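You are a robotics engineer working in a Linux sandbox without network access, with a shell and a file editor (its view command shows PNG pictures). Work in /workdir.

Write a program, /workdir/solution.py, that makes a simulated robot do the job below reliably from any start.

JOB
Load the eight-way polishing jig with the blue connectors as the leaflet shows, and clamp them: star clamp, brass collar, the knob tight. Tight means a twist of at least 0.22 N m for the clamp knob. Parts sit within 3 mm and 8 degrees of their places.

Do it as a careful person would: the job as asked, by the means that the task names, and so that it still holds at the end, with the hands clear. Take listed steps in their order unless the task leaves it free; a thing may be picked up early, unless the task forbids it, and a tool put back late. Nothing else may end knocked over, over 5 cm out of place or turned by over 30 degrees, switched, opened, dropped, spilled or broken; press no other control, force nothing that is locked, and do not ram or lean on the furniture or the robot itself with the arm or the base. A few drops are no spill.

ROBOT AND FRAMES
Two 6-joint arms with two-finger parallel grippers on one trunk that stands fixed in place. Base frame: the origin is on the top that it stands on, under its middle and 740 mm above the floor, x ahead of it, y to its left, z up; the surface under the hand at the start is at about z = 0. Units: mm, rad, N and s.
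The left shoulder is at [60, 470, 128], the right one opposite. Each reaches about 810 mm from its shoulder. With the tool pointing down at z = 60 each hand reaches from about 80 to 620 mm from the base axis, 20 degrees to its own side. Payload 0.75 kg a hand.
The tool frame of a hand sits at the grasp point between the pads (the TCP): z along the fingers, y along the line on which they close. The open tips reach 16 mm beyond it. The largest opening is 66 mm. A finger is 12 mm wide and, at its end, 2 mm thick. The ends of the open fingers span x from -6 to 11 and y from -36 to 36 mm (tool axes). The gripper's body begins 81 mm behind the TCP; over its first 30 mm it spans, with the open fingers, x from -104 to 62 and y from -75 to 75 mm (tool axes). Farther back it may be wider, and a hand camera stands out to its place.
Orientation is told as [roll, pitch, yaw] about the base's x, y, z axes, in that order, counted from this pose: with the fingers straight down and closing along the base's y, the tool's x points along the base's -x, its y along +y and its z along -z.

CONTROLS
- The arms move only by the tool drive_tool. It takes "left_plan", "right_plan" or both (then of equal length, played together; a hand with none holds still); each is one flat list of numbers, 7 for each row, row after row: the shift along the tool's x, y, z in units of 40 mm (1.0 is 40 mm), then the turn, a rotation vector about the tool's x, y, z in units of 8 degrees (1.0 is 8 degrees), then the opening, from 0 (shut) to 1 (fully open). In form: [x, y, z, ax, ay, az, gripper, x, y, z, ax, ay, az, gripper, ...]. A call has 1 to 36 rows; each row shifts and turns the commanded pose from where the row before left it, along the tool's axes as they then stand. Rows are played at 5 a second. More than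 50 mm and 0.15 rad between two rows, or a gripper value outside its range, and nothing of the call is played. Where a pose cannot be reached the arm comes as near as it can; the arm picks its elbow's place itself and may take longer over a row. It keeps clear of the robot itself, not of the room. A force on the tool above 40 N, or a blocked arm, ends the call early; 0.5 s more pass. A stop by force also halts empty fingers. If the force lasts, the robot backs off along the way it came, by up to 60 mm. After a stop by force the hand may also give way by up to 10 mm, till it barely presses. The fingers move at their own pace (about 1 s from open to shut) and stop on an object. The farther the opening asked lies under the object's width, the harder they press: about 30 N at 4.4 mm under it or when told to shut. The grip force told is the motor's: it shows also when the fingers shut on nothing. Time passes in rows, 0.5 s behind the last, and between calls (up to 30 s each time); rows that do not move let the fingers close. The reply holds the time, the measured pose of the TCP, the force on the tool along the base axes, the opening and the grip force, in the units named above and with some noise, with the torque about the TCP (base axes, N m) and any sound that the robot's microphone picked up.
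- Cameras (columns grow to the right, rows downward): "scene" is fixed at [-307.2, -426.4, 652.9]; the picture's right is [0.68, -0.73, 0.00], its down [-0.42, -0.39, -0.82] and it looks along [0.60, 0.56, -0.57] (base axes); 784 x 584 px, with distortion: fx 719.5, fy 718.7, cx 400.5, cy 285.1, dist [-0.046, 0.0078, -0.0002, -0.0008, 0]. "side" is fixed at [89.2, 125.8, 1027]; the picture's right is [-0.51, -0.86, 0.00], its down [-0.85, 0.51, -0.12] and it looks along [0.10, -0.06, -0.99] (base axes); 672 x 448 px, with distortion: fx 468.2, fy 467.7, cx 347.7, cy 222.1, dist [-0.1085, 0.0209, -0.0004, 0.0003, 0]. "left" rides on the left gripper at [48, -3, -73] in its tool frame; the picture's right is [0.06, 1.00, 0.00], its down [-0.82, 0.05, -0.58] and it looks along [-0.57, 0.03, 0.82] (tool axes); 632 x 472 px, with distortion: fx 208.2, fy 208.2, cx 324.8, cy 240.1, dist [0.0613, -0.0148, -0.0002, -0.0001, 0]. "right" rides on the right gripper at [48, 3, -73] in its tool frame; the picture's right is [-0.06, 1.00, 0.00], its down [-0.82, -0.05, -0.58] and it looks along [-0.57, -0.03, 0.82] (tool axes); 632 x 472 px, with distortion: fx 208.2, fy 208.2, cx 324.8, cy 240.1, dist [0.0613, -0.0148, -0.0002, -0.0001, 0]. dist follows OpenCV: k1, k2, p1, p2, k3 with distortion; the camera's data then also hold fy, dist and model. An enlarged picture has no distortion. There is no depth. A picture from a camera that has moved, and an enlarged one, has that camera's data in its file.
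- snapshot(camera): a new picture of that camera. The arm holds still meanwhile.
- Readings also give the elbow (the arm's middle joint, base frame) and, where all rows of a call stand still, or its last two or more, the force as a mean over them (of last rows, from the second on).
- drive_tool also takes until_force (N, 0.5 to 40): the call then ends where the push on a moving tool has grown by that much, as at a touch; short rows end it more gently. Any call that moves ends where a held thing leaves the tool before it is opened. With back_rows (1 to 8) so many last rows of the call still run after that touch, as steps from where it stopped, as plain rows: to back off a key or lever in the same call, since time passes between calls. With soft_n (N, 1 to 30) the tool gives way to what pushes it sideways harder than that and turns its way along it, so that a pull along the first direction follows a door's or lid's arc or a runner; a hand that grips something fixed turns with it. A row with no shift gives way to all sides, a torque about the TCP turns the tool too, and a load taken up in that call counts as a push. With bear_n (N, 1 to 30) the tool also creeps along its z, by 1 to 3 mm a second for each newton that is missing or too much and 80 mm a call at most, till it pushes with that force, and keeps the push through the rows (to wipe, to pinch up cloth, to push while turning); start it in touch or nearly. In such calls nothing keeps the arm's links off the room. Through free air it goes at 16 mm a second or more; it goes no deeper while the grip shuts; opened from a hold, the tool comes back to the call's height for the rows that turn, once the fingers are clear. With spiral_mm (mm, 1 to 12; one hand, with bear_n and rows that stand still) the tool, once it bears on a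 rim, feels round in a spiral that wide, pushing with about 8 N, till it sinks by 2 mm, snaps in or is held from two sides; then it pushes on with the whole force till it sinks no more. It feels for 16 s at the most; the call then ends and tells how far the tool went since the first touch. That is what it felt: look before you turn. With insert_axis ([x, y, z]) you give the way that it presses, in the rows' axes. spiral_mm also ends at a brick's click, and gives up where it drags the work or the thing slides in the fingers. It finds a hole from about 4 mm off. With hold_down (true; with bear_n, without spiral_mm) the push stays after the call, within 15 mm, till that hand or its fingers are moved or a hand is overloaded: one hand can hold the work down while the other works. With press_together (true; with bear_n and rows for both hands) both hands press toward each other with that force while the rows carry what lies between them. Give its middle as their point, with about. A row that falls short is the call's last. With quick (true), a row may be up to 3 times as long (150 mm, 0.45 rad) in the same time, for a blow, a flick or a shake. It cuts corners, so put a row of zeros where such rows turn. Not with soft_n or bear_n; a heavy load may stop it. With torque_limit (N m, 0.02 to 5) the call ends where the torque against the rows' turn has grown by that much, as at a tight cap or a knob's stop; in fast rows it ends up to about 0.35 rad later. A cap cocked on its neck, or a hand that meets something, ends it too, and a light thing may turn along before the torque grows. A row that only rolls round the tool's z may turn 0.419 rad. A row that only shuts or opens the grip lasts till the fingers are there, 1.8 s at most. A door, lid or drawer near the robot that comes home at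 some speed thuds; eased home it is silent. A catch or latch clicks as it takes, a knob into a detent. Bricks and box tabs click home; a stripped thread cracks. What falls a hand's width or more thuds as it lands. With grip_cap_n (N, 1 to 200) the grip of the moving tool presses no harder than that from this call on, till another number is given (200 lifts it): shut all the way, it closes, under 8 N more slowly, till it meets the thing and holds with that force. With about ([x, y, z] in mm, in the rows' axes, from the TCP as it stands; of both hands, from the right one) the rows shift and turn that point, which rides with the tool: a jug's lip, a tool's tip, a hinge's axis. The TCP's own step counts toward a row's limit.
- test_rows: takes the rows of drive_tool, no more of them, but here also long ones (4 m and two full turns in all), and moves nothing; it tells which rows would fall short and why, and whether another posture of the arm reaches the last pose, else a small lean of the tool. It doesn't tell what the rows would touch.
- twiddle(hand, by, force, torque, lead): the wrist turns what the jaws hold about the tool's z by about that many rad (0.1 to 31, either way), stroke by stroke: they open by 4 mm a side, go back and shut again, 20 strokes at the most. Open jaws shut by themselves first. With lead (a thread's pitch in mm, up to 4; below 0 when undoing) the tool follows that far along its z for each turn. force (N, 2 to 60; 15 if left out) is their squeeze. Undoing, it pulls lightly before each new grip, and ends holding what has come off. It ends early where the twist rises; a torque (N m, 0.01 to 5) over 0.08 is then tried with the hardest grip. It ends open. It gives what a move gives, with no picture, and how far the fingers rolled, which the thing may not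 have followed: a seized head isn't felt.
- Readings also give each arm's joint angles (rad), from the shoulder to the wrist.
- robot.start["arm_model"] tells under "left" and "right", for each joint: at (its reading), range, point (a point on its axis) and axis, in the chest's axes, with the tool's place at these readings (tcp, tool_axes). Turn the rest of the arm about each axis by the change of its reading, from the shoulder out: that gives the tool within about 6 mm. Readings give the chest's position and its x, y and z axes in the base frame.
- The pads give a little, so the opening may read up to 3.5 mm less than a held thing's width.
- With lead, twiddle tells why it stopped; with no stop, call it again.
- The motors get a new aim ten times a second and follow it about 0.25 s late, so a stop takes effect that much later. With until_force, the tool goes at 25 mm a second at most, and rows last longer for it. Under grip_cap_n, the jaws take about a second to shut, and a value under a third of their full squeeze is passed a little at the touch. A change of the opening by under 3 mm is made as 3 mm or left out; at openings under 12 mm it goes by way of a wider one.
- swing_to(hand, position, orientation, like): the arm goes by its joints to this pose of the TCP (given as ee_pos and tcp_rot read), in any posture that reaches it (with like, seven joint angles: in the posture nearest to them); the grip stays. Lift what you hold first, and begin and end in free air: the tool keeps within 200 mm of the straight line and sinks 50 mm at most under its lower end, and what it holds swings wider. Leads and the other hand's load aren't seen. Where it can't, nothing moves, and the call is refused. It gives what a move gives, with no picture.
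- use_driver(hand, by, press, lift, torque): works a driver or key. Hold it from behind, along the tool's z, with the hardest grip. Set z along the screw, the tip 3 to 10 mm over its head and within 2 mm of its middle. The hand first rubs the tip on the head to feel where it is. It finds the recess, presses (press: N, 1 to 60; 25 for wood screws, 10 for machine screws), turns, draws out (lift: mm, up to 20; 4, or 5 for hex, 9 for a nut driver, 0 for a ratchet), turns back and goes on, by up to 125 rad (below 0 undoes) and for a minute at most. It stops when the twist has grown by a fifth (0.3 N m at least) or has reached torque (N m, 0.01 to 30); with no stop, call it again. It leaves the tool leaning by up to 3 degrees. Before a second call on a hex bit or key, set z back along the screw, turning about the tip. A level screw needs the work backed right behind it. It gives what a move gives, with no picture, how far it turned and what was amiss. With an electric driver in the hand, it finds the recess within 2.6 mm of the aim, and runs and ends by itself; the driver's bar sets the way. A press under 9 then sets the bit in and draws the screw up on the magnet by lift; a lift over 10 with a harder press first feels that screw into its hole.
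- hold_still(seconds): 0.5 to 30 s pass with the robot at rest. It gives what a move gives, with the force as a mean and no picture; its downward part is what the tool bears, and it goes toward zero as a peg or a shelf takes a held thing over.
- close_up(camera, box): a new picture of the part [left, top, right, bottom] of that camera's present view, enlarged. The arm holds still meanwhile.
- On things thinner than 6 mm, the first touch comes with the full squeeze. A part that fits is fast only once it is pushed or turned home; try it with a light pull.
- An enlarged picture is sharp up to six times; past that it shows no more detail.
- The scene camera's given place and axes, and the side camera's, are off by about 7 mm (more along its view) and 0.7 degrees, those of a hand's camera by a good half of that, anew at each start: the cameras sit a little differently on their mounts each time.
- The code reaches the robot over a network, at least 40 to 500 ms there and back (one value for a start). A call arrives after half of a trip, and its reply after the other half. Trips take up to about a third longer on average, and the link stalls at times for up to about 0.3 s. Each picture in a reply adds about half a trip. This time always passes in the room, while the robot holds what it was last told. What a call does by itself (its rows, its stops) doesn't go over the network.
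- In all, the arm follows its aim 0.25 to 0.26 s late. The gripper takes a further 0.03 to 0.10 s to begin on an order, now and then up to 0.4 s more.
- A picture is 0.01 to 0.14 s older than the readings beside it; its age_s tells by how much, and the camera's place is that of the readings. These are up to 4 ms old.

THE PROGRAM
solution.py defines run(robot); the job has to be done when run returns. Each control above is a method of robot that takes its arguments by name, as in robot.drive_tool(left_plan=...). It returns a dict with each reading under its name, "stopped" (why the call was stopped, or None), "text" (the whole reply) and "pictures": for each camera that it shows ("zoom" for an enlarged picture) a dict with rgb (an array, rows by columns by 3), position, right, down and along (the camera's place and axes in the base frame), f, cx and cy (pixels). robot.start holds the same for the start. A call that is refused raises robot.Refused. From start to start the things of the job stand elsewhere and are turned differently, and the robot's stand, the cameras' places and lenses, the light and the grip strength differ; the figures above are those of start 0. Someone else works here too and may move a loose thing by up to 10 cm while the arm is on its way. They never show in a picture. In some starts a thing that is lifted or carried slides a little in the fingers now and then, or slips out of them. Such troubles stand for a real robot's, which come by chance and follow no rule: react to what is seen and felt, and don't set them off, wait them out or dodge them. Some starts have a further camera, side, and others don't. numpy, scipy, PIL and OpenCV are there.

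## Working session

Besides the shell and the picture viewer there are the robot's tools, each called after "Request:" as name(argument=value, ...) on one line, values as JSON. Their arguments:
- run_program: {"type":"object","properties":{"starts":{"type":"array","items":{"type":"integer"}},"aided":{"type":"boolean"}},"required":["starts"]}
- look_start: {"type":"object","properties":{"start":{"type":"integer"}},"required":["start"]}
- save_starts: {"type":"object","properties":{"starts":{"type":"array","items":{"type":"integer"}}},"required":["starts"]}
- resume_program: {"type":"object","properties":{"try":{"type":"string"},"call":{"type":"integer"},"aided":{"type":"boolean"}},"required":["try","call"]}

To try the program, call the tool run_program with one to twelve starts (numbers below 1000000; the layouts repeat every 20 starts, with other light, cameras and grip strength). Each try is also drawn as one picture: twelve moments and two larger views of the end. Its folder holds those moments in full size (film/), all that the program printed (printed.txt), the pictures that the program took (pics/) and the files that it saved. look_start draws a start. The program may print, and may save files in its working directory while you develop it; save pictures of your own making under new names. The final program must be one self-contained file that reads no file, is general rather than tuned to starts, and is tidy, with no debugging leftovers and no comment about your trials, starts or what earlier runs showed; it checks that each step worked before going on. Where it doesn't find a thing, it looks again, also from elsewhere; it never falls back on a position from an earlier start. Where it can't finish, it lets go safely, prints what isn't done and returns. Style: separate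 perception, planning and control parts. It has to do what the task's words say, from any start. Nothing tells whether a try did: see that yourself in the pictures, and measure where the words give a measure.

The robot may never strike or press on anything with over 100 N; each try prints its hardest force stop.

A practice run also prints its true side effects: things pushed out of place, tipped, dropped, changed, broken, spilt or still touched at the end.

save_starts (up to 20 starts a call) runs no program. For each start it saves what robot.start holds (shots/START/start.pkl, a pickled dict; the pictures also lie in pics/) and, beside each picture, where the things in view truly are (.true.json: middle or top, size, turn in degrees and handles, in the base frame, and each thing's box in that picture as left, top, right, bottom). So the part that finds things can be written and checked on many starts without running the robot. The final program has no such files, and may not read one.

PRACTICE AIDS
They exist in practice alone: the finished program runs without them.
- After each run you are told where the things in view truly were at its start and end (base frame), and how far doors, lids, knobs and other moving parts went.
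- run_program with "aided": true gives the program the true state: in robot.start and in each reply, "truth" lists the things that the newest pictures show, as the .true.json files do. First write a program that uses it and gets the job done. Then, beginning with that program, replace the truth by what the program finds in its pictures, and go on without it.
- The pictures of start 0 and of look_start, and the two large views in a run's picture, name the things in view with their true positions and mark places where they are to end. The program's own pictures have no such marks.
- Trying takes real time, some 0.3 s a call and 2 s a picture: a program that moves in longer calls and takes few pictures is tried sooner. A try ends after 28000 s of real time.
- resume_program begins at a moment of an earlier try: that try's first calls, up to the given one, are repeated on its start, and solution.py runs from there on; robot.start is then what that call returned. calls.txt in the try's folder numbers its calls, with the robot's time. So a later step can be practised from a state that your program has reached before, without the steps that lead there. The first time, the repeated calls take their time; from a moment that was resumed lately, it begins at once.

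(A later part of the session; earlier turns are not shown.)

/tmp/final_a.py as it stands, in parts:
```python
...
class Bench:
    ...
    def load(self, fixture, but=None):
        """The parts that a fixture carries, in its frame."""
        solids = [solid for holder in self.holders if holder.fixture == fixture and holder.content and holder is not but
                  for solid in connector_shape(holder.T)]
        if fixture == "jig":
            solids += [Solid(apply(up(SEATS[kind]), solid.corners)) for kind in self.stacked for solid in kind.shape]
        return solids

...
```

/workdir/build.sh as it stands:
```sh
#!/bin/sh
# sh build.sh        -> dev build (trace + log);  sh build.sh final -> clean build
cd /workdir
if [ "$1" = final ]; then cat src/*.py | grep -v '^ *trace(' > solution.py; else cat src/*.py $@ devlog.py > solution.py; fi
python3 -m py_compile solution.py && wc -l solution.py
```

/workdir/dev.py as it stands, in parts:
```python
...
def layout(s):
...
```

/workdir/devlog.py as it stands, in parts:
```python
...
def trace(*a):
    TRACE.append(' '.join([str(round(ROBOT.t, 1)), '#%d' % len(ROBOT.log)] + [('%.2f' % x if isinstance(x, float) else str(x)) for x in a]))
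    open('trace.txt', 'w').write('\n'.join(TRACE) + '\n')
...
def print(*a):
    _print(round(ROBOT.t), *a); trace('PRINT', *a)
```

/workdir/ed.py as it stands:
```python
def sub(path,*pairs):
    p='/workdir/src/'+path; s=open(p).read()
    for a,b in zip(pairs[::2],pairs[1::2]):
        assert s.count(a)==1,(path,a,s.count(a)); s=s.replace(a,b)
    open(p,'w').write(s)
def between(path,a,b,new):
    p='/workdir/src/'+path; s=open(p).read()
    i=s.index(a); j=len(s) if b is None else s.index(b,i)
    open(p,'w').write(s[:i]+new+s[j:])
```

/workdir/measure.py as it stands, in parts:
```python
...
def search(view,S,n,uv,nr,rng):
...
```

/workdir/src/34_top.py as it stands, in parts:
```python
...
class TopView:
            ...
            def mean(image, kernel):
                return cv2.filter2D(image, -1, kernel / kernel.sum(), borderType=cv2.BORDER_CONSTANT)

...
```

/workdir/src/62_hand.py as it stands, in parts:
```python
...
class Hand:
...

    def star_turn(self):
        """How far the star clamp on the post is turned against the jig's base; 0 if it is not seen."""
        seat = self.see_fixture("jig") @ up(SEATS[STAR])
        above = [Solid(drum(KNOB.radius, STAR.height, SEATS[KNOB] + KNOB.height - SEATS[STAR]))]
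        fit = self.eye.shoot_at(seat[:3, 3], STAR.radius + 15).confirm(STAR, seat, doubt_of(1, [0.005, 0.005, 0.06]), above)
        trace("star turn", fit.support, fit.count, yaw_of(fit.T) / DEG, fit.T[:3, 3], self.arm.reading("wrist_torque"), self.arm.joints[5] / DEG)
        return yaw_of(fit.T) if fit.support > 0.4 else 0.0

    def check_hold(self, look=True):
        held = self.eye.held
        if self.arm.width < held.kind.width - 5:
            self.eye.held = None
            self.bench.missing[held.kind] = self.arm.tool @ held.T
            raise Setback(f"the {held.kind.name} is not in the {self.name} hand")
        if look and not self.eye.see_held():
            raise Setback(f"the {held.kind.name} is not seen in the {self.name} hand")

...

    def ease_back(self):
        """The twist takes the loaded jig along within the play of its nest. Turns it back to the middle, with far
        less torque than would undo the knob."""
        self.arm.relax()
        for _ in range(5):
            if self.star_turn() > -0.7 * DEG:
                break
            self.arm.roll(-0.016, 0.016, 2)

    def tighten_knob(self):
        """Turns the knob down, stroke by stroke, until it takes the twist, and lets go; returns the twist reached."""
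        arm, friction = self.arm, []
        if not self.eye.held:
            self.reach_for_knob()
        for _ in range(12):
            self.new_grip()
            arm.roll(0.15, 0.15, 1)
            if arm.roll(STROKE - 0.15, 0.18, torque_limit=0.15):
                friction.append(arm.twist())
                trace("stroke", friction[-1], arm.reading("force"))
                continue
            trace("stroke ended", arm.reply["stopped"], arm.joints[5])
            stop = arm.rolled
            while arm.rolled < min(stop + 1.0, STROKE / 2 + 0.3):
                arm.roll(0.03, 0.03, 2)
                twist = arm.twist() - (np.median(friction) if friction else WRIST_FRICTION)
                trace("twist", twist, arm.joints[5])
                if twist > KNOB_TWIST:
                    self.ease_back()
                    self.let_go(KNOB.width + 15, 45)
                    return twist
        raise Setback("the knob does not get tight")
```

```bash
cd /workdir && cat > knobrel.py <<'E'
import pickle,glob,re,sys,numpy as np
for d in sorted(sum([glob.glob(f'runs/{a}_*') for a in sys.argv[1:]],[])):
    try: s,log=pickle.load(open(d+'/log.pkl','rb'))
    except Exception: continue
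    L=open(d+'/trace.txt').read().split('\n')
    e=[l for l in L if 'stroke ended' in l]
    if not e: continue
    n=int(e[0].split()[1][1:]); out=[]
    h='left' if 'left_plan' in log[n-1][1] else 'right'
    k0=None
    for k in range(n,len(log)+1):
        nm,kw,r=log[k-1]
        if nm not in('drive_tool','swing_to'): continue
        T={x['name'][:5]:x['yaw'] for x in r.get('truth') or []}
        if 'clamp' in T and 'eight' in T:
            if k0 is None: k0=T['clamp']; j0=T['eight']
            out.append('%s%d/%d(%.2f)'%('S' if nm=='swing_to' else '',(T['clamp']-k0+180)%360-180,(T['eight']-j0+180)%360-180,r[h+'_wrist_torque'][2]))
    print(d[5:],' '.join(out))
E
python3 knobrel.py 028 029 032 026
```

```text
028_start80 0/0(-0.29) 0/0(0.14) -1/0(0.32) -2/-1(0.40) -4/-1(0.48) S-4/-1(0.03) -4/-1(0.04) -4/-1(-0.01) S-4/-1(-0.02) -4/-1(0.01)
028_start82 0/0(-0.22) 1/0(0.16) -1/0(0.28) -2/0(0.37) -3/-1(0.42) -5/-1(0.42) S-6/-1(-0.09) -6/-1(-0.02) -6/-1(-0.04) S-6/-1(-0.04) -6/-1(0.02)
028_start84 0/0(-0.28) 1/0(0.17) 0/0(0.37) -2/0(0.49) -4/0(0.58) S-4/0(0.04) -4/0(-0.01) -4/0(0.01) S-4/0(-0.03) -4/0(-0.01)
028_start85 0/0(-0.18) 0/0(0.11) -1/0(0.30) -2/0(0.45) -4/0(0.46) S-4/0(0.03) -4/0(0.01) -4/0(-0.01) S-4/0(0.01) -4/0(-0.01)
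028_start86 0/0(-0.20) 0/0(0.12) -2/-2(0.24) -3/-2(0.32) -5/-3(0.42) -7/-3(0.44) S-7/-3(0.03) -7/-3(0.04) -7/-3(-0.03) S-7/-3(-0.02) -7/-3(0.04)
028_start87 0/0(-0.20) 0/0(0.14) -2/0(0.22) -3/0(0.45) -5/0(0.43) -7/0(0.45) S-7/0(-0.09) -7/0(-0.04) -7/0(0.05) S-7/0(-0.05) -7/0(-0.02)
028_start90 0/0(-0.27) 0/0(0.13) 0/0(0.34) -2/0(0.44) -3/0(0.46) S-3/0(-0.05) -3/0(-0.03) -3/0(0.05) S-3/0(-0.02) -3/0(-0.06)
028_start93 0/0(-0.28) 0/0(0.15) -1/0(0.23) -2/0(0.46) -4/0(0.49) S-4/0(-0.01) -4/0(0.03) -4/0(-0.03) S-4/0(-0.01) -4/0(0.03)
028_start95 0/0(-0.28) 0/0(0.08) -1/0(0.27) -3/-2(0.35) -3/-2(0.26) -4/-2(0.32) -4/-2(0.38) -5/-2(0.44) S-5/-2(0.03) -5/-2(-0.03) -5/-2(-0.05) S-5/-2(0.00) -5/-2(-0.01)
028_start96 0/0(-0.20) 0/0(0.11) -1/0(0.32) -2/0(0.47) -4/0(0.52) S-4/0(0.00) -4/0(-0.01) -4/0(0.02) S-4/0(-0.01) -4/0(0.03)
028_start98 0/0(-0.11) 0/0(0.25) -1/-1(0.33) -2/-2(0.51) -4/-2(0.53) S-5/-2(0.02) -5/-2(0.00) -5/-2(-0.07) S-5/-2(0.00) -5/-2(0.01)
028_start99 0/0(-0.30) 0/1(0.17) -1/0(0.33) -3/0(0.36) -5/0(0.39) -7/0(0.33) -8/0(0.40) -10/0(0.45) S-11/0(0.01) -11/0(-0.03) -11/0(0.00) S-11/0(0.00) -11/0(-0.02)
029_start100 0/0(-0.24) 1/1(0.02) 0/0(0.24) -1/0(0.26) -3/-1(0.41) -4/-1(0.42) S-4/-1(0.01) -4/-1(0.00) -4/-1(-0.01) S-4/-1(0.04) -4/-1(-0.02)
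029_start106 0/0(-0.27) 0/0(0.06) 0/0(0.18) -1/0(0.32) -3/0(0.32) -4/0(0.47) S-4/0(0.01) -4/0(-0.05) -4/0(0.02) S-4/0(0.00) -4/0(0.00)
032_start86 0/0(-0.15) 0/0(0.11) -2/0(0.18) -3/-1(0.25) -4/-1(0.33) -5/-1(0.36) -7/-1(0.36) -9/-1(0.32) -10/-2(0.37) -12/-2(0.40) -13/-2(0.45) S-14/-2(0.01) -14/-2(-0.08) -13/-2(-0.15) -12/-1(-0.12) -12/-1(-0.19) -10/-1(-0.22) S-10/-1(0.05) -10/-1(0.06) -10/-1(0.03) S-10/-1(0.01) -10/-1(0.03)
```

```bash
cd /workdir && cat src/60_arm.py; ls runs/032_start86; cat runs/032_start86/printed.txt | tail -5
```

```text
# ======================================================================================
# Control: one arm
# ======================================================================================

class Setback(Exception):
    """A step did not work out; it may be tried anew."""


class Arm:
    """Moves one arm. Poses are true ones; `aim` holds the joint angles that the motors were last told to take.

    The joints stick, so an exact pose is always approached from the same side, with the slack taken up."""

    RUN_UP = np.array([0.008, -0.04, -0.03, 0.012, 0.03, 0.012])

    def __init__(self, robot, hand, calibration):
        self.robot, self.hand, self.calibration = robot, hand, calibration
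        self.kinematics = calibration.arms[hand]
        self.reply = robot.start
        self.aim, self.opening = self.joints, self.width
        self.lag = np.zeros(6)

    def reading(self, name):
        return np.array(self.reply[f"{self.hand}_{name}"], float)

    @property
    def joints(self):
        return self.reading("joint angles")[self.kinematics.used]

    @property
    def width(self):
        return float(self.reading("gripper_width"))

    @property
    def tool(self):
        return self.calibration.tool(self.hand, self.joints)

    @property
    def told_tool(self):
        return pose(self.reading("ee_pos"), Rotation.from_euler("xyz", self.reading("tcp_rot")).as_matrix() @ DOWN)

    def plan(self, rows):
        scale, opening = np.repeat([40, 8 * DEG], 3), np.clip(self.opening / FULL_OPENING, 0, 1)
        return {f"{self.hand}_plan": [float(x) for row in rows for x in (*(row / scale), opening)]}

    def rows(self, path):
        poses = [self.kinematics.forward(q) for q in path]
        return [six_of(inverse(a) @ b) for a, b in zip(poses, poses[1:])]

    def can_reach(self, target):
        """Asks the robot whether it can come down to this pose."""
        above, goal = (self.kinematics.posture(T) for T in (self.kinematics.within_reach(up(100) @ target), target))
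        if above is None or goal is None:
            return False
        path = [self.aim] + self.kinematics.line(self.aim, above, 60)[2::3] + [above, goal + self.RUN_UP, goal]
        return "fall short" not in self.robot.test_rows(**self.plan(self.rows(path)))["text"]

    def drive(self, rows, **options):
        """Plays rows of (shift, turn); True if they were played to their end."""
        self.reply = self.robot.drive_tool(**self.plan(rows), **options)
        if self.reply["stopped"]:
            self.aim = self.joints
        return not self.reply["stopped"]

    def follow(self, path):
        rows = [self.aim]
        for q in path:
            step = six_of(inverse(self.kinematics.forward(rows[-1])) @ self.kinematics.forward(q))
            rows += list(np.linspace(rows[-1], q, 2 + int(max(norm(step[:3]) / 45, norm(step[3:]) / 0.14)))[1:])
        path = rows[1:]
        for first in range(0, len(path), 36):
            part = [self.aim] + path[first:first + 36]
            self.aim = part[-1].copy()
            if not self.drive(self.rows(part)):
                raise Setback(f"the {self.hand} arm was {self.reply['stopped']}")
            if "out of reach" in self.reply["text"]:
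                trace("SHORT", [line for line in self.reply["text"].splitlines() if "out of reach" in line])
                return self.relax()

    def solve(self, target, near):
        joints = None if near is None else self.calibration.joints(self.hand, target, near)
        if joints is None:
            raise Setback(f"the {self.hand} arm does not reach {target[:3, 3].round()}")
        return joints

    def aim_for(self, target):
        """The aim that takes the tool from where it is to a pose nearby."""
        return self.aim + self.solve(target, self.joints) - self.joints

    def run_up(self, aim):
        return [aim + self.RUN_UP * share for share in (1, 1, 0.6, 0.3, 0.1, 0, 0)]

    def travel(self, *waypoints, exact=False):
        """Goes through free air along straight lines."""
        path = [self.aim]
        for number, target in enumerate(waypoints, 1):
            target = self.kinematics.within_reach(target)
            goal = self.solve(target, self.kinematics.posture(target))
            if exact and number == len(waypoints):
                path += self.kinematics.line(path[-1], goal + self.lag + self.RUN_UP, 35)[:-1]
                path += self.run_up(goal + self.lag)
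            elif np.abs(goal - path[-1]).max() > 0.01:
                path += self.kinematics.line(path[-1], goal, 35) + [goal]
        self.follow(path[1:] + path[-1:] * (0 if exact else 1))

    def settle(self, target, share=1.0):
        """Corrects the aim by a share of the way to a pose nearby, and comes down to it anew."""
        self.follow(self.run_up(self.aim + share * (self.aim_for(target) - self.aim)))
        self.lag = np.clip(self.aim - self.joints, -0.03, 0.03)

    def lower(self, target, step=4):
        """After an exact move: goes straight on down."""
        aim = self.aim_for(target)
        self.follow(self.kinematics.line(self.aim, aim, step) + [aim] * 2)

    def lead(self, rising):
        """How far the aim has to be ahead of the joints to carry the arm (rising = 0) or to raise it (rising = 1)."""
        reach = norm((self.tool[:3, 3] - self.kinematics.shoulder)[:2]) / 1000
        return np.array([0, -0.040 * reach, -0.006, 0, 0, 0]) + rising * np.array([0, -0.033 * reach, -0.008, 0, 0.004, 0])

    def lift(self, height):
        lead = self.lead(1) + (self.aim - self.joints) * [1, 0, 0, 1, 0, 1]
        aim = self.solve(self.kinematics.within_reach(up(height) @ self.tool), self.joints) + lead
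        self.follow([self.joints + lead] + self.kinematics.line(self.joints + lead, aim, 6) + [aim] * 2)

    def relax(self):
        """Tells the motors just to carry the arm where it is."""
        aim = self.joints + self.lead(0)
        tool = self.kinematics.forward(aim)
        self.reply = self.robot.swing_to(hand=self.hand, position=tool[:3, 3].tolist(),
                                         orientation=Rotation.from_matrix(tool[:3, :3] @ DOWN).as_euler("xyz").tolist(),
                                         like=self.reading("joint angles").tolist())
        self.aim = aim

    def grip(self, opening):
        self.opening = opening
        self.follow([self.aim] * 3)

    def press(self, rows, force=4, **options):
        """Creeps straight down, for so many rows, till the tool bears on something with this force."""
        self.drive([np.zeros(6)] * rows, bear_n=force, insert_axis=(-self.tool[2, :3]).tolist(), **options)

    def roll(self, angle, step, rest=0, **options):
        """Turns the last joint alone, clockwise; True if nothing stopped it."""
        count = int(np.clip(np.ceil(abs(angle) / step), 1, 36 - rest))
        self.aim = self.aim + np.r_[np.zeros(5), angle * self.kinematics.clockwise]
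        return self.drive([np.r_[np.zeros(5), angle / count]] * count + [np.zeros(6)] * rest, **options)

    @property
    def rolled(self):
        """How far clockwise the last joint has been told to turn."""
        return self.aim[5] * self.kinematics.clockwise

    def twist(self):
        """The torque with which the wrist turns what it holds clockwise, its own friction included: the mean of
        a few readings."""
        torques = [self.reading("wrist_torque")]
        for _ in range(2):
            self.reply = self.robot.hold_still(seconds=0.5)
            torques.append(self.reading("wrist_torque"))
        return float(-self.tool[:3, 2] @ np.mean(torques, 0))
calls.txt
film
film.png
log.pkl
pics
printed.txt
solution.py
trace.txt
807 The knob took a twist of 0.33 N m.
807 Done: eight connectors loaded; star clamp, collar and knob on; the knob tight.
```

```bash
cd /workdir && cat endoff.py && for r in 024 025 026 027 028 029; do python3 endoff.py $r 2>/dev/null; done
```

```text
from dev import *
import sys,re
for d in sorted(glob.glob(f'runs/{sys.argv[1]}_*'),key=lambda d:int(d.split('start')[1])):
    s,log=pickle.load(open(d+'/log.pkl','rb'))
    st=int(d.split('start')[1]); jx,jy,_=layout(st)['jig']
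    T=None
    for _n,(_,_,r) in enumerate(log):
        t=r.get('truth') or []
        if sum('unpol' in x['name'] and np.hypot(x['centre'][0]-jx,x['centre'][1]-jy)<45 for x in t)==8 and any('jig' in x['name'] for x in t): T=t; last=_n
    if T is None: continue
    C=np.array([x['centre'][:2] for x in T if 'unpol' in x['name'] and np.hypot(x['centre'][0]-jx,x['centre'][1]-jy)<45])-[jx,jy]
    tl=[x['tilt'] for x in T if 'unpol' in x['name'] and np.hypot(x['centre'][0]-jx,x['centre'][1]-jy)<45]
    a=np.round(np.arctan2(C[:,1],C[:,0])/(np.pi/4))*np.pi/4
    N=36*np.c_[np.cos(a),np.sin(a)]; D=C-N
    tang=(D*np.c_[-np.sin(a),np.cos(a)]).sum(1)
    j=[x for x in T if 'jig' in x['name']][0]; star=[x for x in T if 'star' in x['name']]
    tr=open(d+'/trace.txt').read()
    tw=[float(l.split()[3]) for l in tr.split('\n') if ' twist ' in l and 'PRINT' not in l]
    print(st,len(log)-last,'max %.1f tang %.1f mean'%(np.linalg.norm(D,axis=1).max(),tang.mean()),D.mean(0).round(1),'jig',np.array(j['centre'][:2])-[jx,jy],j['yaw'],'star yaw',[(x['yaw']+22.5)%45-22.5 for x in star],'tilt',max(tl),'tw',np.round(tw[-6:],2), len(tw))
41 2 max 1.6 tang -1.0 mean [-0.1  0.1] jig [0. 0.] -92.0 star yaw [-2.0] tilt 1 tw [0.06 0.25 0.36 0.4 ] 4
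74 2 max 3.0 tang -1.9 mean [0.2 0.2] jig [0. 0.] -92.0 star yaw [-3.0] tilt 4 tw [0.03 0.2  0.27 0.35 0.42] 5
63 2 max 1.6 tang -1.0 mean [-0.1  0.1] jig [0. 0.] -92.0 star yaw [-1.0] tilt 1 tw [-0.02  0.18  0.21  0.39  0.53] 5
68 2 max 1.6 tang -0.9 mean [-0.   0.1] jig [0. 0.] -92.0 star yaw [-2.0] tilt 2 tw [0.07 0.31 0.36 0.38] 4
69 2 max 1.0 tang -0.9 mean [-0. -0.] jig [0. 0.] -92.0 star yaw [-2.0] tilt 2 tw [0.01 0.15 0.26 0.34 0.46] 5
71 2 max 3.0 tang -1.8 mean [-0.  -0.1] jig [0. 0.] -92.0 star yaw [-3.0] tilt 4 tw [0.01 0.23 0.39 0.41] 4
72 2 max 1.6 tang -0.9 mean [-0.1 -0. ] jig [0. 0.] -92.0 star yaw [-2.0] tilt 1 tw [-0.01  0.11  0.35  0.42  0.41] 5
77 2 max 1.6 tang -0.9 mean [-0.1 -0. ] jig [0. 0.] -92.0 star yaw [-1.0] tilt 1 tw [0.09 0.3  0.34 0.31] 4
80 2 max 1.0 tang -0.9 mean [-0. -0.] jig [0. 0.] -92.0 star yaw [-1.0] tilt 1 tw [0.08 0.26 0.34 0.42] 4
82 2 max 2.9 tang -1.8 mean [-0.3 -0. ] jig [0. 0.] -92.0 star yaw [-3.0] tilt 3 tw [0.1  0.22 0.31 0.36 0.36] 5
84 2 max 2.0 tang -1.2 mean [-0.   0.4] jig [0. 0.] -92.0 star yaw [-3.0] tilt 2 tw [0.12 0.32 0.44 0.53] 4
85 2 max 1.6 tang -0.9 mean [ 0.1 -0. ] jig [0. 0.] -92.0 star yaw [-2.0] tilt 2 tw [0.03 0.21 0.36 0.37] 4
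86 2 max 3.0 tang -2.2 mean [-0.5 -0.1] jig [0. 0.] -92.0 star yaw [-3.0] tilt 4 tw [0.04 0.16 0.24 0.34 0.36] 5
87 2 max 1.0 tang -0.6 mean [-0.1  0.1] jig [0. 0.] -92.0 star yaw [-1.0] tilt 2 tw [0.07 0.15 0.38 0.36 0.38] 5
90 2 max 1.0 tang -0.9 mean [-0. -0.] jig [0. 0.] -92.0 star yaw [-2.0] tilt 1 tw [0.1  0.3  0.4  0.42] 4
93 2 max 1.6 tang -0.7 mean [ 0.1 -0. ] jig [0. 0.] -92.0 star yaw [-2.0] tilt 2 tw [0.11 0.2  0.43 0.46] 4
95 2 max 1.6 tang -0.9 mean [-0.  -0.1] jig [0. 0.] -92.0 star yaw [-2.0] tilt 1 tw [0.25 0.32 0.24 0.29 0.36 0.42] 7
96 2 max 1.0 tang -0.9 mean [-0. -0.] jig [0. 0.] -92.0 star yaw [-2.0] tilt 2 tw [0.06 0.27 0.42 0.47] 4
98 2 max 1.0 tang -0.7 mean [ 0.1 -0. ] jig [0. 0.] -92.0 star yaw [-2.0] tilt 2 tw [0.19 0.27 0.45 0.47] 4
99 2 max 2.1 tang -0.9 mean [0.1 0.2] jig [0. 0.] -92.0 star yaw [-2.0] tilt 2 tw [0.26 0.3  0.33 0.27 0.34 0.39] 7
100 2 max 1.0 tang -0.7 mean [ 0.1 -0. ] jig [0. 0.] -92.0 star yaw [-2.0] tilt 1 tw [-0.05  0.17  0.16  0.27  0.31] 5
106 2 max 1.6 tang -0.9 mean [ 0.1 -0. ] jig [0. 0.] -92.0 star yaw [-2.0] tilt 1 tw [-0.    0.08  0.22  0.21  0.35] 5
```

```bash
cd /workdir && cat > starhist.py <<'E'
from dev import *
import sys,re
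for d in sorted(sum([glob.glob(f'runs/{a}_*') for a in sys.argv[1:]],[]),key=lambda d:int(d.split('start')[1])):
    s,log=pickle.load(open(d+'/log.pkl','rb'))
    st=int(d.split('start')[1]); jx,jy,_=layout(st)['jig']
    L=open(d+'/trace.txt').read().split('\n')
    def at(p): 
        e=[int(l.split()[1][1:]) for l in L if re.search(p,l)]
        return e
    try: marks={'star':at('sits star')[0],'collar':at('sits brass')[0],'1st':at('first stroke')[0],'last':at(r'#\d+ stroke -?\d')[-1],'stop':at('stroke ended')[0],'end':at('sits clamp')[-1]}
    except IndexError: continue
    out=[]
    for m,k in marks.items():
        t=log[k-1][2].get('truth') or []
        C=[x for x in t if 'unpol' in x['name'] and np.hypot(x['centre'][0]-jx,x['centre'][1]-jy)<45]
        if not C: out.append(m+' ?'); continue
        P=np.array([x['centre'][:2] for x in C])-[jx,jy]; a=np.round(np.arctan2(P[:,1],P[:,0])/(np.pi/4))*np.pi/4
        tang=((P-36*np.c_[np.cos(a),np.sin(a)])*np.c_[-np.sin(a),np.cos(a)]).sum(1)
        out.append('%s j%d s%d t%.1f/%d'%(m,[x['yaw']+90 for x in t if 'jig' in x['name']][0],([round((x['yaw']+22.5)%45-22.5) for x in t if 'star' in x['name']]+[99])[0],tang.mean(),max(x['tilt'] for x in C)))
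    print(st,' | '.join(out))
E
python3 starhist.py 024 027 028 029 032
```

```text
41 star j0 s-1 t-0.3/0 | collar j0 s-1 t-0.3/1 | 1st j0 s0 t-0.3/0 | last j-1 s-1 t-0.9/1 | stop j-2 s-2 t-1.0/1 | end j-2 s-2 t-1.0/1
63 star j0 s0 t0.1/0 | collar j0 s0 t-0.0/1 | 1st j-1 s0 t-0.5/1 | last j-1 s-1 t-0.8/1 | stop j1 s2 t0.9/1 | end j-2 s-1 t-1.0/1
68 star j0 s0 t-0.1/0 | collar j0 s0 t0.1/0 | 1st j-1 s-1 t-0.3/1 | last j-1 s-1 t-0.8/1 | stop j-1 s-2 t-0.9/2 | end j-2 s-2 t-0.9/2
69 star j0 s0 t0.1/0 | collar j0 s0 t0.2/1 | 1st j0 s-1 t-0.1/0 | last j-1 s-1 t-0.7/1 | stop j1 s1 t1.0/1 | end j-2 s-2 t-0.9/2
71 star j0 s1 t0.1/1 | collar j0 s0 t-0.1/1 | 1st j0 s0 t-0.1/0 | last j-1 s-1 t-0.9/2 | stop j-1 s-1 t-1.2/2 | end j-2 s-3 t-1.8/4
72 star j0 s0 t-0.1/1 | collar j0 s0 t-0.1/1 | 1st j0 s0 t-0.2/0 | last j-1 s-1 t-0.7/0 | stop j-2 s-2 t-1.1/1 | end j-2 s-2 t-0.9/1
74 star j0 s0 t0.0/1 | collar j0 s0 t-0.1/1 | 1st j0 s0 t-0.1/0 | last j-1 s-2 t-1.2/2 | stop j0 s0 t-0.5/2 | end j-2 s-3 t-1.9/4
77 star j0 s0 t-0.2/0 | collar j0 s0 t-0.2/1 | 1st j0 s0 t-0.1/0 | last j-1 s-1 t-0.7/0 | stop j-1 s-1 t-0.7/1 | end j-2 s-1 t-0.9/1
80 star j0 s1 t0.3/0 | collar j0 s0 t0.1/1 | 1st j0 s0 t-0.1/0 | last j-1 s-1 t-0.9/0 | stop j-1 s-1 t-0.9/1 | end j-2 s-1 t-0.9/1
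82 star j0 s0 t0.1/1 | collar j0 s0 t0.0/1 | 1st j0 s0 t-0.2/1 | last j-1 s-1 t-1.0/2 | stop j-1 s-1 t-0.8/2 | end j-2 s-3 t-1.8/3
84 star j0 s0 t0.2/1 | collar j0 s0 t0.2/1 | 1st j-1 s-1 t-0.3/1 | last j-1 s-1 t-0.4/1 | stop j-2 s-2 t-1.1/2 | end j-2 s-3 t-1.2/2
85 star j-1 s-1 t-0.3/0 | collar j0 s-1 t-0.2/0 | 1st j-1 s-1 t-0.5/0 | last j-1 s-1 t-0.5/1 | stop j-2 s-2 t-1.2/1 | end j-2 s-2 t-0.9/2
86 star j0 s0 t0.0/2 | collar j0 s0 t-0.2/1 | 1st j0 s0 t-0.2/0 | last j-1 s-2 t-1.5/2 | stop j1 s1 t0.0/3 | end j-2 s-3 t-2.2/4
86 star j0 s0 t0.2/1 | collar j0 s0 t0.2/1 | 1st j0 s-1 t0.0/1 | last j0 s-1 t0.1/1 | stop j0 s-1 t0.1/1 | end j-1 s-1 t0.1/2
87 star j0 s0 t0.0/0 | collar j0 s0 t0.1/1 | 1st j-1 s-1 t-0.2/1 | last j-2 s-2 t-0.8/1 | stop j-2 s-2 t-0.7/1 | end j-2 s-1 t-0.6/2
90 star j0 s0 t0.2/0 | collar j0 s0 t0.2/1 | 1st j0 s0 t0.1/1 | last j-1 s-1 t-0.6/1 | stop j-2 s-2 t-0.9/1 | end j-2 s-2 t-0.9/1
93 star j0 s0 t0.1/1 | collar j0 s0 t0.0/1 | 1st j0 s-1 t-0.1/1 | last j-1 s-2 t-0.5/1 | stop j-2 s-2 t-0.9/1 | end j-2 s-2 t-0.7/2
95 star j0 s0 t0.0/0 | collar j0 s0 t0.0/1 | 1st j0 s-1 t-0.4/0 | last j-1 s-1 t-0.7/1 | stop j0 s0 t0.0/1 | end j-2 s-2 t-0.9/1
96 star j0 s-1 t0.1/1 | collar j0 s0 t0.2/1 | 1st j-1 s-1 t-0.6/0 | last j-1 s-2 t-0.9/1 | stop j-2 s-2 t-0.9/1 | end j-2 s-2 t-0.9/2
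98 star j0 s0 t0.1/1 | collar j0 s0 t0.2/1 | 1st j0 s0 t0.3/1 | last j-1 s-1 t-0.4/1 | stop j0 s0 t0.1/1 | end j-2 s-2 t-0.7/2
99 star j0 s0 t-0.1/0 | collar j0 s0 t-0.1/1 | 1st j0 s-1 t-0.2/1 | last j-1 s-1 t-0.6/1 | stop j-2 s-2 t-1.0/1 | end j-2 s-2 t-0.9/2
100 star j0 s1 t0.0/1 | collar j0 s1 t0.1/1 | 1st j-1 s-1 t-0.2/1 | last j-1 s-1 t-0.5/1 | stop j-1 s0 t0.0/1 | end j-2 s-2 t-0.7/1
106 star j0 s0 t0.3/0 | collar j0 s0 t0.3/1 | 1st j0 s0 t0.0/0 | last j-1 s-1 t-0.5/1 | stop j-2 s-2 t-1.2/2 | end j-2 s-2 t-0.9/1
```

```bash
cd /workdir && python3 - <<'E'
from ed import *
s=open('src/62_hand.py').read()
a=s.index('    def star_turn(self):'); b=s.index('    def check_hold(self')
s=s[:a]+s[b:]
a=s.index('    def ease_back(self):'); b=s.index('    def tighten_knob(self):')
s=s[:a]+s[b:]
s=s.replace('                    self.ease_back()\n','')
open('src/62_hand.py','w').write(s)
E
sh build.sh final && diff /tmp/final_a.py solution.py; grep -n "trace\|ease_back\|star_turn" solution.py; python3 -c "import ast;ast.parse(open('solution.py').read())"; wc -l solution.py; sed -n 1,160p solution.py; cp solution.py /tmp/final_b.py
```

```text
1866 solution.py
636c636
<         if fit.support < 0.45 or fit.count < 50:
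---
>         if fit.support < 0.3 or fit.count < 50:
1866 solution.py
"""Loads the eight-way polishing jig with the blue connectors and clamps them with star clamp, collar and knob.

Perception fits the outlines of the things to the pictures of the hand cameras. Planning keeps track of what is
where, learns how far the arms stand from their readings, and chooses hands and grips. Control moves one hand at
a time under the eye of its camera. The job, at the end of the file, takes the steps in order and checks each."""

import cv2
import numpy as np
from scipy.linalg import block_diag
from scipy.optimize import linear_sum_assignment
from scipy.spatial import ConvexHull
from scipy.spatial.transform import Rotation


# ======================================================================================
# Geometry: poses are 4 x 4 matrices, lengths mm, angles rad
# ======================================================================================

DEG = np.pi / 180
DOWN = np.diag([-1.0, 1.0, -1.0])


def pose(position=(0, 0, 0), rotation=None):
    T = np.eye(4)
    T[:3, 3] = position
    if rotation is not None:
        T[:3, :3] = rotation
    return T


def turn(vector):
    return cv2.Rodrigues(np.asarray(vector, float))[0]


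def turn_of(rotation):
    return Rotation.from_matrix(rotation).as_rotvec()


def about_z(angle):
    return turn([0, 0, angle])


def flat_pose(x, y, z=0.0, yaw=0.0):
    return pose([x, y, z], about_z(yaw))


def nudge(six):
    return pose(six[:3], turn(six[3:]))


def six_of(T):
    return np.r_[T[:3, 3], turn_of(T[:3, :3])]


def inverse(T):
    return pose(-T[:3, :3].T @ T[:3, 3], T[:3, :3].T)


def apply(T, points):
    return np.asarray(points, float) @ T[:3, :3].T + T[:3, 3]


def yaw_of(T):
    return np.arctan2(T[1, 0], T[0, 0])


def wrap(angle, period=2 * np.pi):
    return (angle + period / 2) % period - period / 2


def norm(vector):
    return float(np.linalg.norm(vector))


def angle_about(axis, a, b):
    """The turn about the axis that takes the direction a toward b."""
    return np.arctan2(axis @ np.cross(a, b), a @ b - (a @ axis) * (b @ axis))


def doubt_of(shift, angle, frame=np.eye(4)):
    """The covariance of a pose that may be shifted and turned by so much about the given frame (in its own axes)."""
    R, p = frame[:3, :3], frame[:3, 3]
    carry = np.block([[R, np.cross(p, R.T).T], [np.zeros((3, 3)), R]])
    return carry @ np.diag(np.r_[np.ones(3) * shift, np.ones(3) * angle] ** 2) @ carry.T


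class Solid:
    """A convex piece of a model. `tone` names the picture channel in which it stands out from its background;
    pieces with the same `body` show no edge against each other."""

    def __init__(self, corners, tone=None, weight=1.0, body=None):
        self.tone, self.weight, self.body = tone, weight, body
        corners = np.asarray(corners, float)
        hull = ConvexHull(corners)
        self.corners = corners[hull.vertices]
        self.middle = self.corners.mean(0)
        self.radius = np.linalg.norm(self.corners - self.middle, axis=1).max()
        planes = hull.equations
        self.planes = planes[np.unique(np.round(planes, 4) + 0.0, axis=0, return_index=True)[1]]
        ends, sides = [], []
        for face, others in enumerate(hull.neighbors):
            for k, other in enumerate(others):
                if other > face and planes[face, :3] @ planes[other, :3] < 1 - 1e-7:
                    ends.append(corners[np.delete(hull.simplices[face], k)])
                    sides.append(planes[[face, other]])
        self.ends, self.sides = np.array(ends), np.array(sides)

    def outline(self, eye):
        facing = self.sides @ np.r_[eye, 1.0] > 0
        return self.ends[facing[:, 0] != facing[:, 1]]

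    def hides(self, eye, points, margin=0.0):
        """For each point, whether the body, grown by the margin, lies between it and the eye."""
        rays = points - eye
        length = np.linalg.norm(rays, axis=1)
        offset = self.middle - eye
        near = offset @ offset - (rays @ offset / length) ** 2 < (self.radius + 2 * abs(margin) + 1) ** 2
        hidden = np.zeros(len(points), bool)
        if near.any():
            height = self.planes @ np.r_[eye, 1.0] - margin
            rate = rays[near] @ self.planes[:, :3].T
            rate[np.abs(rate) < 1e-9] = 1e-9
            crossing = -height / rate
            enter = np.where(rate < 0, crossing, 0).max(1)
            leave = np.where(rate > 0, crossing, 1).min(1)
            hidden[near] = enter < np.minimum(leave, 1 - 0.3 / length[near])
        return hidden


def rectangle(width, depth):
    return np.array([[1, 1], [-1, 1], [-1, -1], [1, -1]]) * [width / 2, depth / 2]


def polygon(radius, count=24, start=0.0):
    angles = start + np.arange(count) * 2 * np.pi / count
    return radius * np.c_[np.cos(angles), np.sin(angles)]


def stack(*layers):
    """The corners of a body given by (cross-section, height) layers."""
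    return np.vstack([np.c_[section, np.full(len(section), z)] for section, z in layers])


def box(width, depth, bottom, top, bevel=0.0):
    full, inset = rectangle(width, depth), rectangle(width - 2 * bevel, depth - 2 * bevel)
    if not bevel:
        return stack((full, bottom), (full, top))
    return stack((inset, bottom), (full, bottom + bevel), (full, top - bevel), (inset, top))


def drum(radius, bottom, top, bevel=0.0, count=24):
    full, inset = polygon(radius, count), polygon(radius - bevel, count)
    if not bevel:
        return stack((full, bottom), (full, top))
    return stack((inset, bottom), (full, bottom + bevel), (full, top - bevel), (inset, top))


# ======================================================================================
# The shapes of the things and of the fingers, each in its own frame (origin under its middle)
# ======================================================================================
```

Request:
run_program(starts=[140,141,143,145,151,159], aided=false)

```text
start 140: the program ran to its end; ended at 806 s after 513 calls; force stops 0; side effects: none; picture: runs/033_start140/film.png
truly, at the start (base frame, mm): unpolished connector middle [240.0, 279.0, 36.0], turned -90.0 degrees; unpolished connector middle [240.0, 247.0, 36.0], turned -90.0 degrees; unpolished connector middle [240.0, 183.0, 36.0], turned -90.0 degrees; unpolished connector middle [240.0, 151.0, 36.0], turned -90.0 degrees; unpolished connector middle [240.0, -151.0, 36.0], turned -90.0 degrees; unpolished connector middle [240.0, -215.0, 36.0], turned -90.0 degrees; unpolished connector middle [240.0, -247.0, 36.0], turned -90.0 degrees; unpolished connector middle [240.0, -279.0, 36.0], turned -90.0 degrees; star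 clamp middle [344.0, 327.0, 17.0], turned 115.0 degrees; brass collar middle [387.0, -94.0, 6.0], turned -49.0 degrees; clamp knob middle [314.0, -292.0, 10.0], turned 58.0 degrees; unpolished connector middle [240.0, -183.0, 36.0], turned -90.0 degrees; unpolished connector middle [240.0, 215.0, 36.0], turned -90.0 degrees; eight-way polishing jig middle [305.0, 0.0, 56.0], turned -90.0 degrees; leaflet middle [574.0, 79.0, 133.0], turned -100.0 degrees; scrap tray middle [310.0, -460.0, 18.0], turned -90.0 degrees
truly, at the end (base frame, mm): unpolished connector middle [332.0, 25.0, 48.0], turned 134.0 degrees; unpolished connector middle [306.0, 36.0, 48.0], turned 178.0 degrees; unpolished connector middle [280.0, 26.0, 48.0], turned -137.0 degrees; unpolished connector middle [269.0, 1.0, 48.0], turned -91.0 degrees; unpolished connector middle [304.0, -36.0, 48.0], turned -2.0 degrees; unpolished connector middle [279.0, -25.0, 48.0], turned -46.0 degrees; unpolished connector middle [330.0, -26.0, 48.0], turned -137.0 degrees; unpolished connector middle [341.0, -1.0, 48.0], turned 89.0 degrees; star clamp middle [305.0, 0.0, 63.0], turned 89.0 degrees; brass collar middle [305.0, 0.0, 86.0], turned 88.0 degrees; clamp knob middle [305.0, 0.0, 102.0], turned -94.0 degrees; brass thumb nut middle [305.0, -600.0, 53.0], turned -90.0 degrees; scrap tray middle [310.0, -460.0, 18.0], turned -90.0 degrees; guide pulley middle [305.0, -642.0, 23.0], turned -90.0 degrees; bridge bar middle [305.0, -700.0, 41.0], turned -90.0 degrees; capstan roller middle [305.0, -700.0, 23.0], turned -90.0 degrees
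The knob took a twist of 0.31 N m.
Done: eight connectors loaded; star clamp, collar and knob on; the knob tight.

start 141: the program ran to its end; ended at 955 s after 571 calls; force stops 1, the hardest at 42 N; side effects: none; picture: runs/033_start141/film.png
truly, at the start (base frame, mm): unpolished connector middle [190.0, 279.0, 36.0], turned -90.0 degrees; unpolished connector middle [190.0, 247.0, 36.0], turned -90.0 degrees; unpolished connector middle [190.0, 183.0, 36.0], turned -90.0 degrees; unpolished connector middle [190.0, 151.0, 36.0], turned -90.0 degrees; unpolished connector middle [190.0, -151.0, 36.0], turned -90.0 degrees; unpolished connector middle [190.0, -215.0, 36.0], turned -90.0 degrees; unpolished connector middle [190.0, -247.0, 36.0], turned -90.0 degrees; unpolished connector middle [190.0, -279.0, 36.0], turned -90.0 degrees; star clamp middle [44.0, 319.0, 17.0], turned 122.0 degrees; brass collar middle [263.0, -235.0, 6.0], turned -140.0 degrees; clamp knob middle [309.0, -172.0, 10.0], turned -51.0 degrees; leaflet middle [538.0, -72.0, 133.0], turned -96.0 degrees; eight-way polishing jig middle [255.0, 0.0, 56.0], turned -90.0 degrees; unpolished connector middle [190.0, -183.0, 36.0], turned -90.0 degrees; unpolished connector middle [190.0, 215.0, 36.0], turned -90.0 degrees; scrap tray middle [260.0, -460.0, 18.0], turned -90.0 degrees
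truly, at the end (base frame, mm): unpolished connector middle [256.0, 36.0, 48.0], turned -2.0 degrees; unpolished connector middle [230.0, 26.0, 48.0], turned 43.0 degrees; unpolished connector middle [281.0, 25.0, 48.0], turned 134.0 degrees; unpolished connector middle [219.0, 1.0, 48.0], turned -92.0 degrees; unpolished connector middle [229.0, -25.0, 48.0], turned -46.0 degrees; unpolished connector middle [255.0, -36.0, 48.0], turned -1.0 degrees; unpolished connector middle [280.0, -26.0, 48.0], turned 43.0 degrees; unpolished connector middle [291.0, -1.0, 48.0], turned 89.0 degrees; star clamp middle [255.0, 0.0, 63.0], turned 134.0 degrees; brass collar middle [255.0, 0.0, 86.0], turned -119.0 degrees; clamp knob middle [255.0, 0.0, 102.0], turned -58.0 degrees; brass thumb nut middle [255.0, -600.0, 53.0], turned -90.0 degrees; scrap tray middle [260.0, -460.0, 18.0], turned -90.0 degrees; guide pulley middle [255.0, -642.0, 23.0], turned -90.0 degrees; bridge bar middle [255.0, -700.0, 41.0], turned -90.0 degrees; capstan roller middle [255.0, -700.0, 23.0], turned -90.0 degrees
Setback: the clamp knob sticks 6 mm over its place
Setback: the right arm was stopped in row 7 (right hand): the force on the tool passed its limit at 42 N (the readings are from after the stop); the commanded pose is now the measured one
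The knob took a twist of 0.31 N m.
Done: eight connectors loaded; star clamp, collar and knob on; the knob tight.

start 143: the program ran to its end; ended at 1066 s after 531 calls; force stops 0; side effects: none; picture: runs/033_start143/film.png
truly, at the start (base frame, mm): unpolished connector middle [190.0, 379.0, 36.0], turned -90.0 degrees; unpolished connector middle [190.0, 347.0, 36.0], turned -90.0 degrees; unpolished connector middle [190.0, 283.0, 36.0], turned -90.0 degrees; unpolished connector middle [190.0, 251.0, 36.0], turned -90.0 degrees; unpolished connector middle [190.0, -51.0, 36.0], turned -90.0 degrees; unpolished connector middle [190.0, -115.0, 36.0], turned -90.0 degrees; unpolished connector middle [190.0, -147.0, 36.0], turned -90.0 degrees; unpolished connector middle [190.0, -179.0, 36.0], turned -90.0 degrees; star clamp middle [315.0, 236.0, 17.0], turned -152.0 degrees; brass collar middle [63.0, -189.0, 6.0], turned -80.0 degrees; clamp knob middle [347.0, -131.0, 10.0], turned 103.0 degrees; unpolished connector middle [190.0, -83.0, 36.0], turned -90.0 degrees; eight-way polishing jig middle [255.0, 100.0, 56.0], turned -90.0 degrees; leaflet middle [551.0, 86.0, 133.0], turned -91.0 degrees; unpolished connector middle [190.0, 315.0, 36.0], turned -90.0 degrees; scrap tray middle [260.0, -360.0, 18.0], turned -90.0 degrees
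truly, at the end (base frame, mm): unpolished connector middle [291.0, 100.0, 48.0], turned -92.0 degrees; unpolished connector middle [281.0, 125.0, 48.0], turned -47.0 degrees; unpolished connector middle [256.0, 136.0, 48.0], turned 178.0 degrees; unpolished connector middle [230.0, 127.0, 48.0], turned -137.0 degrees; unpolished connector middle [219.0, 102.0, 48.0], turned -91.0 degrees; unpolished connector middle [229.0, 76.0, 48.0], turned -47.0 degrees; unpolished connector middle [254.0, 64.0, 48.0], turned -1.0 degrees; unpolished connector middle [279.0, 74.0, 48.0], turned 43.0 degrees; star clamp middle [255.0, 100.0, 63.0], turned 178.0 degrees; brass collar middle [255.0, 100.0, 86.0], turned -16.0 degrees; clamp knob middle [255.0, 100.0, 102.0], turned -67.0 degrees; brass thumb nut middle [255.0, -500.0, 53.0], turned -90.0 degrees; guide pulley middle [255.0, -542.0, 23.0], turned -90.0 degrees; bridge bar middle [255.0, -600.0, 41.0], turned -90.0 degrees; capstan roller middle [255.0, -600.0, 23.0], turned -90.0 degrees; guide head plate middle [255.0, -600.0, 27.0], turned -90.0 degrees
The knob took a twist of 0.31 N m.
Done: eight connectors loaded; star clamp, collar and knob on; the knob tight.

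start 145: the program ran to its end; ended at 965 s after 539 calls; force stops 0; side effects: none; picture: runs/033_start145/film.png
truly, at the start (base frame, mm): unpolished connector middle [240.0, 429.0, 36.0], turned -90.0 degrees; unpolished connector middle [240.0, 397.0, 36.0], turned -90.0 degrees; unpolished connector middle [240.0, 333.0, 36.0], turned -90.0 degrees; unpolished connector middle [240.0, 301.0, 36.0], turned -90.0 degrees; unpolished connector middle [240.0, -1.0, 36.0], turned -90.0 degrees; unpolished connector middle [240.0, -65.0, 36.0], turned -90.0 degrees; unpolished connector middle [240.0, -97.0, 36.0], turned -90.0 degrees; unpolished connector middle [240.0, -129.0, 36.0], turned -90.0 degrees; star clamp middle [108.0, 135.0, 17.0], turned 39.0 degrees; brass collar middle [325.0, -167.0, 6.0], turned -162.0 degrees; clamp knob middle [164.0, 22.0, 10.0], turned -100.0 degrees; unpolished connector middle [240.0, -33.0, 36.0], turned -90.0 degrees; eight-way polishing jig middle [305.0, 150.0, 56.0], turned -90.0 degrees; leaflet middle [560.0, 27.0, 133.0], turned -111.0 degrees; unpolished connector middle [240.0, 365.0, 36.0], turned -90.0 degrees; scrap tray middle [310.0, -310.0, 18.0], turned -90.0 degrees
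truly, at the end (base frame, mm): unpolished connector middle [330.0, 124.0, 48.0], turned -137.0 degrees; unpolished connector middle [280.0, 176.0, 48.0], turned -137.0 degrees; unpolished connector middle [331.0, 175.0, 48.0], turned 133.0 degrees; unpolished connector middle [306.0, 186.0, 48.0], turned 178.0 degrees; unpolished connector middle [269.0, 151.0, 48.0], turned -92.0 degrees; unpolished connector middle [341.0, 149.0, 48.0], turned 89.0 degrees; unpolished connector middle [279.0, 125.0, 48.0], turned -47.0 degrees; unpolished connector middle [304.0, 114.0, 48.0], turned -2.0 degrees; star clamp middle [305.0, 150.0, 63.0], turned 88.0 degrees; brass collar middle [305.0, 150.0, 86.0], turned -126.0 degrees; clamp knob middle [305.0, 150.0, 102.0], turned 66.0 degrees; brass thumb nut middle [305.0, -450.0, 53.0], turned -90.0 degrees; bridge bar middle [305.0, -550.0, 41.0], turned -90.0 degrees; guide pulley middle [305.0, -492.0, 23.0], turned -90.0 degrees; capstan roller middle [305.0, -550.0, 23.0], turned -90.0 degrees; unpolished connector middle [240.0, 365.0, 36.0], turned -90.0 degrees
Setback: the clamp knob is no longer where it was
The knob took a twist of 0.30 N m.
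Done: eight connectors loaded; star clamp, collar and knob on; the knob tight.

start 151: the program ran to its end; ended at 945 s after 524 calls; force stops 0; side effects: none; picture: runs/033_start151/film.png
truly, at the start (base frame, mm): unpolished connector middle [240.0, 279.0, 36.0], turned -90.0 degrees; unpolished connector middle [240.0, 247.0, 36.0], turned -90.0 degrees; unpolished connector middle [240.0, 183.0, 36.0], turned -90.0 degrees; unpolished connector middle [240.0, 151.0, 36.0], turned -90.0 degrees; unpolished connector middle [240.0, -151.0, 36.0], turned -90.0 degrees; unpolished connector middle [240.0, -215.0, 36.0], turned -90.0 degrees; unpolished connector middle [240.0, -247.0, 36.0], turned -90.0 degrees; unpolished connector middle [240.0, -279.0, 36.0], turned -90.0 degrees; star clamp middle [128.0, 235.0, 17.0], turned 54.0 degrees; brass collar middle [418.0, 23.0, 6.0], turned -42.0 degrees; clamp knob middle [353.0, 107.0, 10.0], turned -43.0 degrees; eight-way polishing jig middle [305.0, 0.0, 56.0], turned -90.0 degrees; unpolished connector middle [240.0, 215.0, 36.0], turned -90.0 degrees; unpolished connector middle [240.0, -183.0, 36.0], turned -90.0 degrees; leaflet middle [595.0, 8.0, 133.0], turned -100.0 degrees
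truly, at the end (base frame, mm): unpolished connector middle [341.0, -1.0, 48.0], turned 88.0 degrees; unpolished connector middle [331.0, 24.0, 48.0], turned 133.0 degrees; unpolished connector middle [306.0, 36.0, 48.0], turned -2.0 degrees; unpolished connector middle [280.0, 26.0, 48.0], turned -137.0 degrees; unpolished connector middle [269.0, 2.0, 48.0], turned -92.0 degrees; unpolished connector middle [279.0, -24.0, 48.0], turned -47.0 degrees; unpolished connector middle [304.0, -36.0, 48.0], turned 178.0 degrees; unpolished connector middle [329.0, -27.0, 48.0], turned 43.0 degrees; star clamp middle [305.0, 0.0, 63.0], turned 43.0 degrees; brass collar middle [305.0, 0.0, 86.0], turned 49.0 degrees; clamp knob middle [305.0, 0.0, 102.0], turned 142.0 degrees; brass thumb nut middle [305.0, -600.0, 53.0], turned -90.0 degrees; scrap tray middle [310.0, -460.0, 18.0], turned -90.0 degrees; guide pulley middle [305.0, -642.0, 23.0], turned -90.0 degrees; bridge bar middle [305.0, -700.0, 41.0], turned -90.0 degrees; capstan roller middle [305.0, -700.0, 23.0], turned -90.0 degrees
The knob took a twist of 0.33 N m.
Done: eight connectors loaded; star clamp, collar and knob on; the knob tight.

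start 159: the program ran to its end; ended at 846 s after 498 calls; force stops 0; side effects: none; picture: runs/033_start159/film.png
truly, at the start (base frame, mm): unpolished connector middle [190.0, 329.0, 36.0], turned -90.0 degrees; unpolished connector middle [190.0, 297.0, 36.0], turned -90.0 degrees; unpolished connector middle [190.0, 233.0, 36.0], turned -90.0 degrees; unpolished connector middle [190.0, 201.0, 36.0], turned -90.0 degrees; unpolished connector middle [190.0, -101.0, 36.0], turned -90.0 degrees; unpolished connector middle [190.0, -165.0, 36.0], turned -90.0 degrees; unpolished connector middle [190.0, -197.0, 36.0], turned -90.0 degrees; unpolished connector middle [190.0, -229.0, 36.0], turned -90.0 degrees; star clamp middle [293.0, 225.0, 17.0], turned -157.0 degrees; brass collar middle [405.0, 137.0, 6.0], turned 115.0 degrees; clamp knob middle [348.0, -107.0, 10.0], turned 70.0 degrees; eight-way polishing jig middle [255.0, 50.0, 56.0], turned -90.0 degrees; leaflet middle [558.0, 41.0, 133.0], turned -91.0 degrees; unpolished connector middle [190.0, 265.0, 36.0], turned -90.0 degrees; unpolished connector middle [190.0, -133.0, 36.0], turned -90.0 degrees; scrap tray middle [260.0, -410.0, 18.0], turned -90.0 degrees
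truly, at the end (base frame, mm): unpolished connector middle [282.0, 74.0, 48.0], turned -48.0 degrees; unpolished connector middle [291.0, 49.0, 48.0], turned 87.0 degrees; unpolished connector middle [257.0, 86.0, 48.0], turned 178.0 degrees; unpolished connector middle [231.0, 77.0, 48.0], turned -137.0 degrees; unpolished connector middle [219.0, 52.0, 48.0], turned -92.0 degrees; unpolished connector middle [279.0, 23.0, 48.0], turned 42.0 degrees; unpolished connector middle [229.0, 26.0, 48.0], turned -47.0 degrees; unpolished connector middle [254.0, 14.0, 48.0], turned -2.0 degrees; star clamp middle [255.0, 50.0, 63.0], turned 177.0 degrees; brass collar middle [255.0, 51.0, 86.0], turned -135.0 degrees; clamp knob middle [255.0, 50.0, 102.0], turned -175.0 degrees; brass thumb nut middle [255.0, -550.0, 53.0], turned -90.0 degrees; scrap tray middle [260.0, -410.0, 18.0], turned -90.0 degrees; guide pulley middle [255.0, -592.0, 23.0], turned -90.0 degrees; bridge bar middle [255.0, -650.0, 41.0], turned -90.0 degrees; capstan roller middle [255.0, -650.0, 23.0], turned -90.0 degrees
The knob took a twist of 0.35 N m.
Done: eight connectors loaded; star clamp, collar and knob on; the knob tight.
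```

```bash
cd /workdir; cat runs/033_start141/printed.txt; grep -n "stop" runs/033_start141/calls.txt | cut -c1-250 | head; sed -n 1,3p runs/033_start141/calls.txt | cut -c1-300; ls runs/033_start141/pics | tail -5
```

```text
Setback: the clamp knob sticks 6 mm over its place
Setback: the right arm was stopped in row 7 (right hand): the force on the tool passed its limit at 42 N (the readings are from after the stop); the commanded pose is now the measured one
The knob took a twist of 0.31 N m.
Done: eight connectors loaded; star clamp, collar and knob on; the knob tight.
1 4.1 s drive_tool
2 6.2 s drive_tool
3 6.4 s close_up
598_right.png
620_right.json
620_right.png
621_zoom.json
621_zoom.png
```

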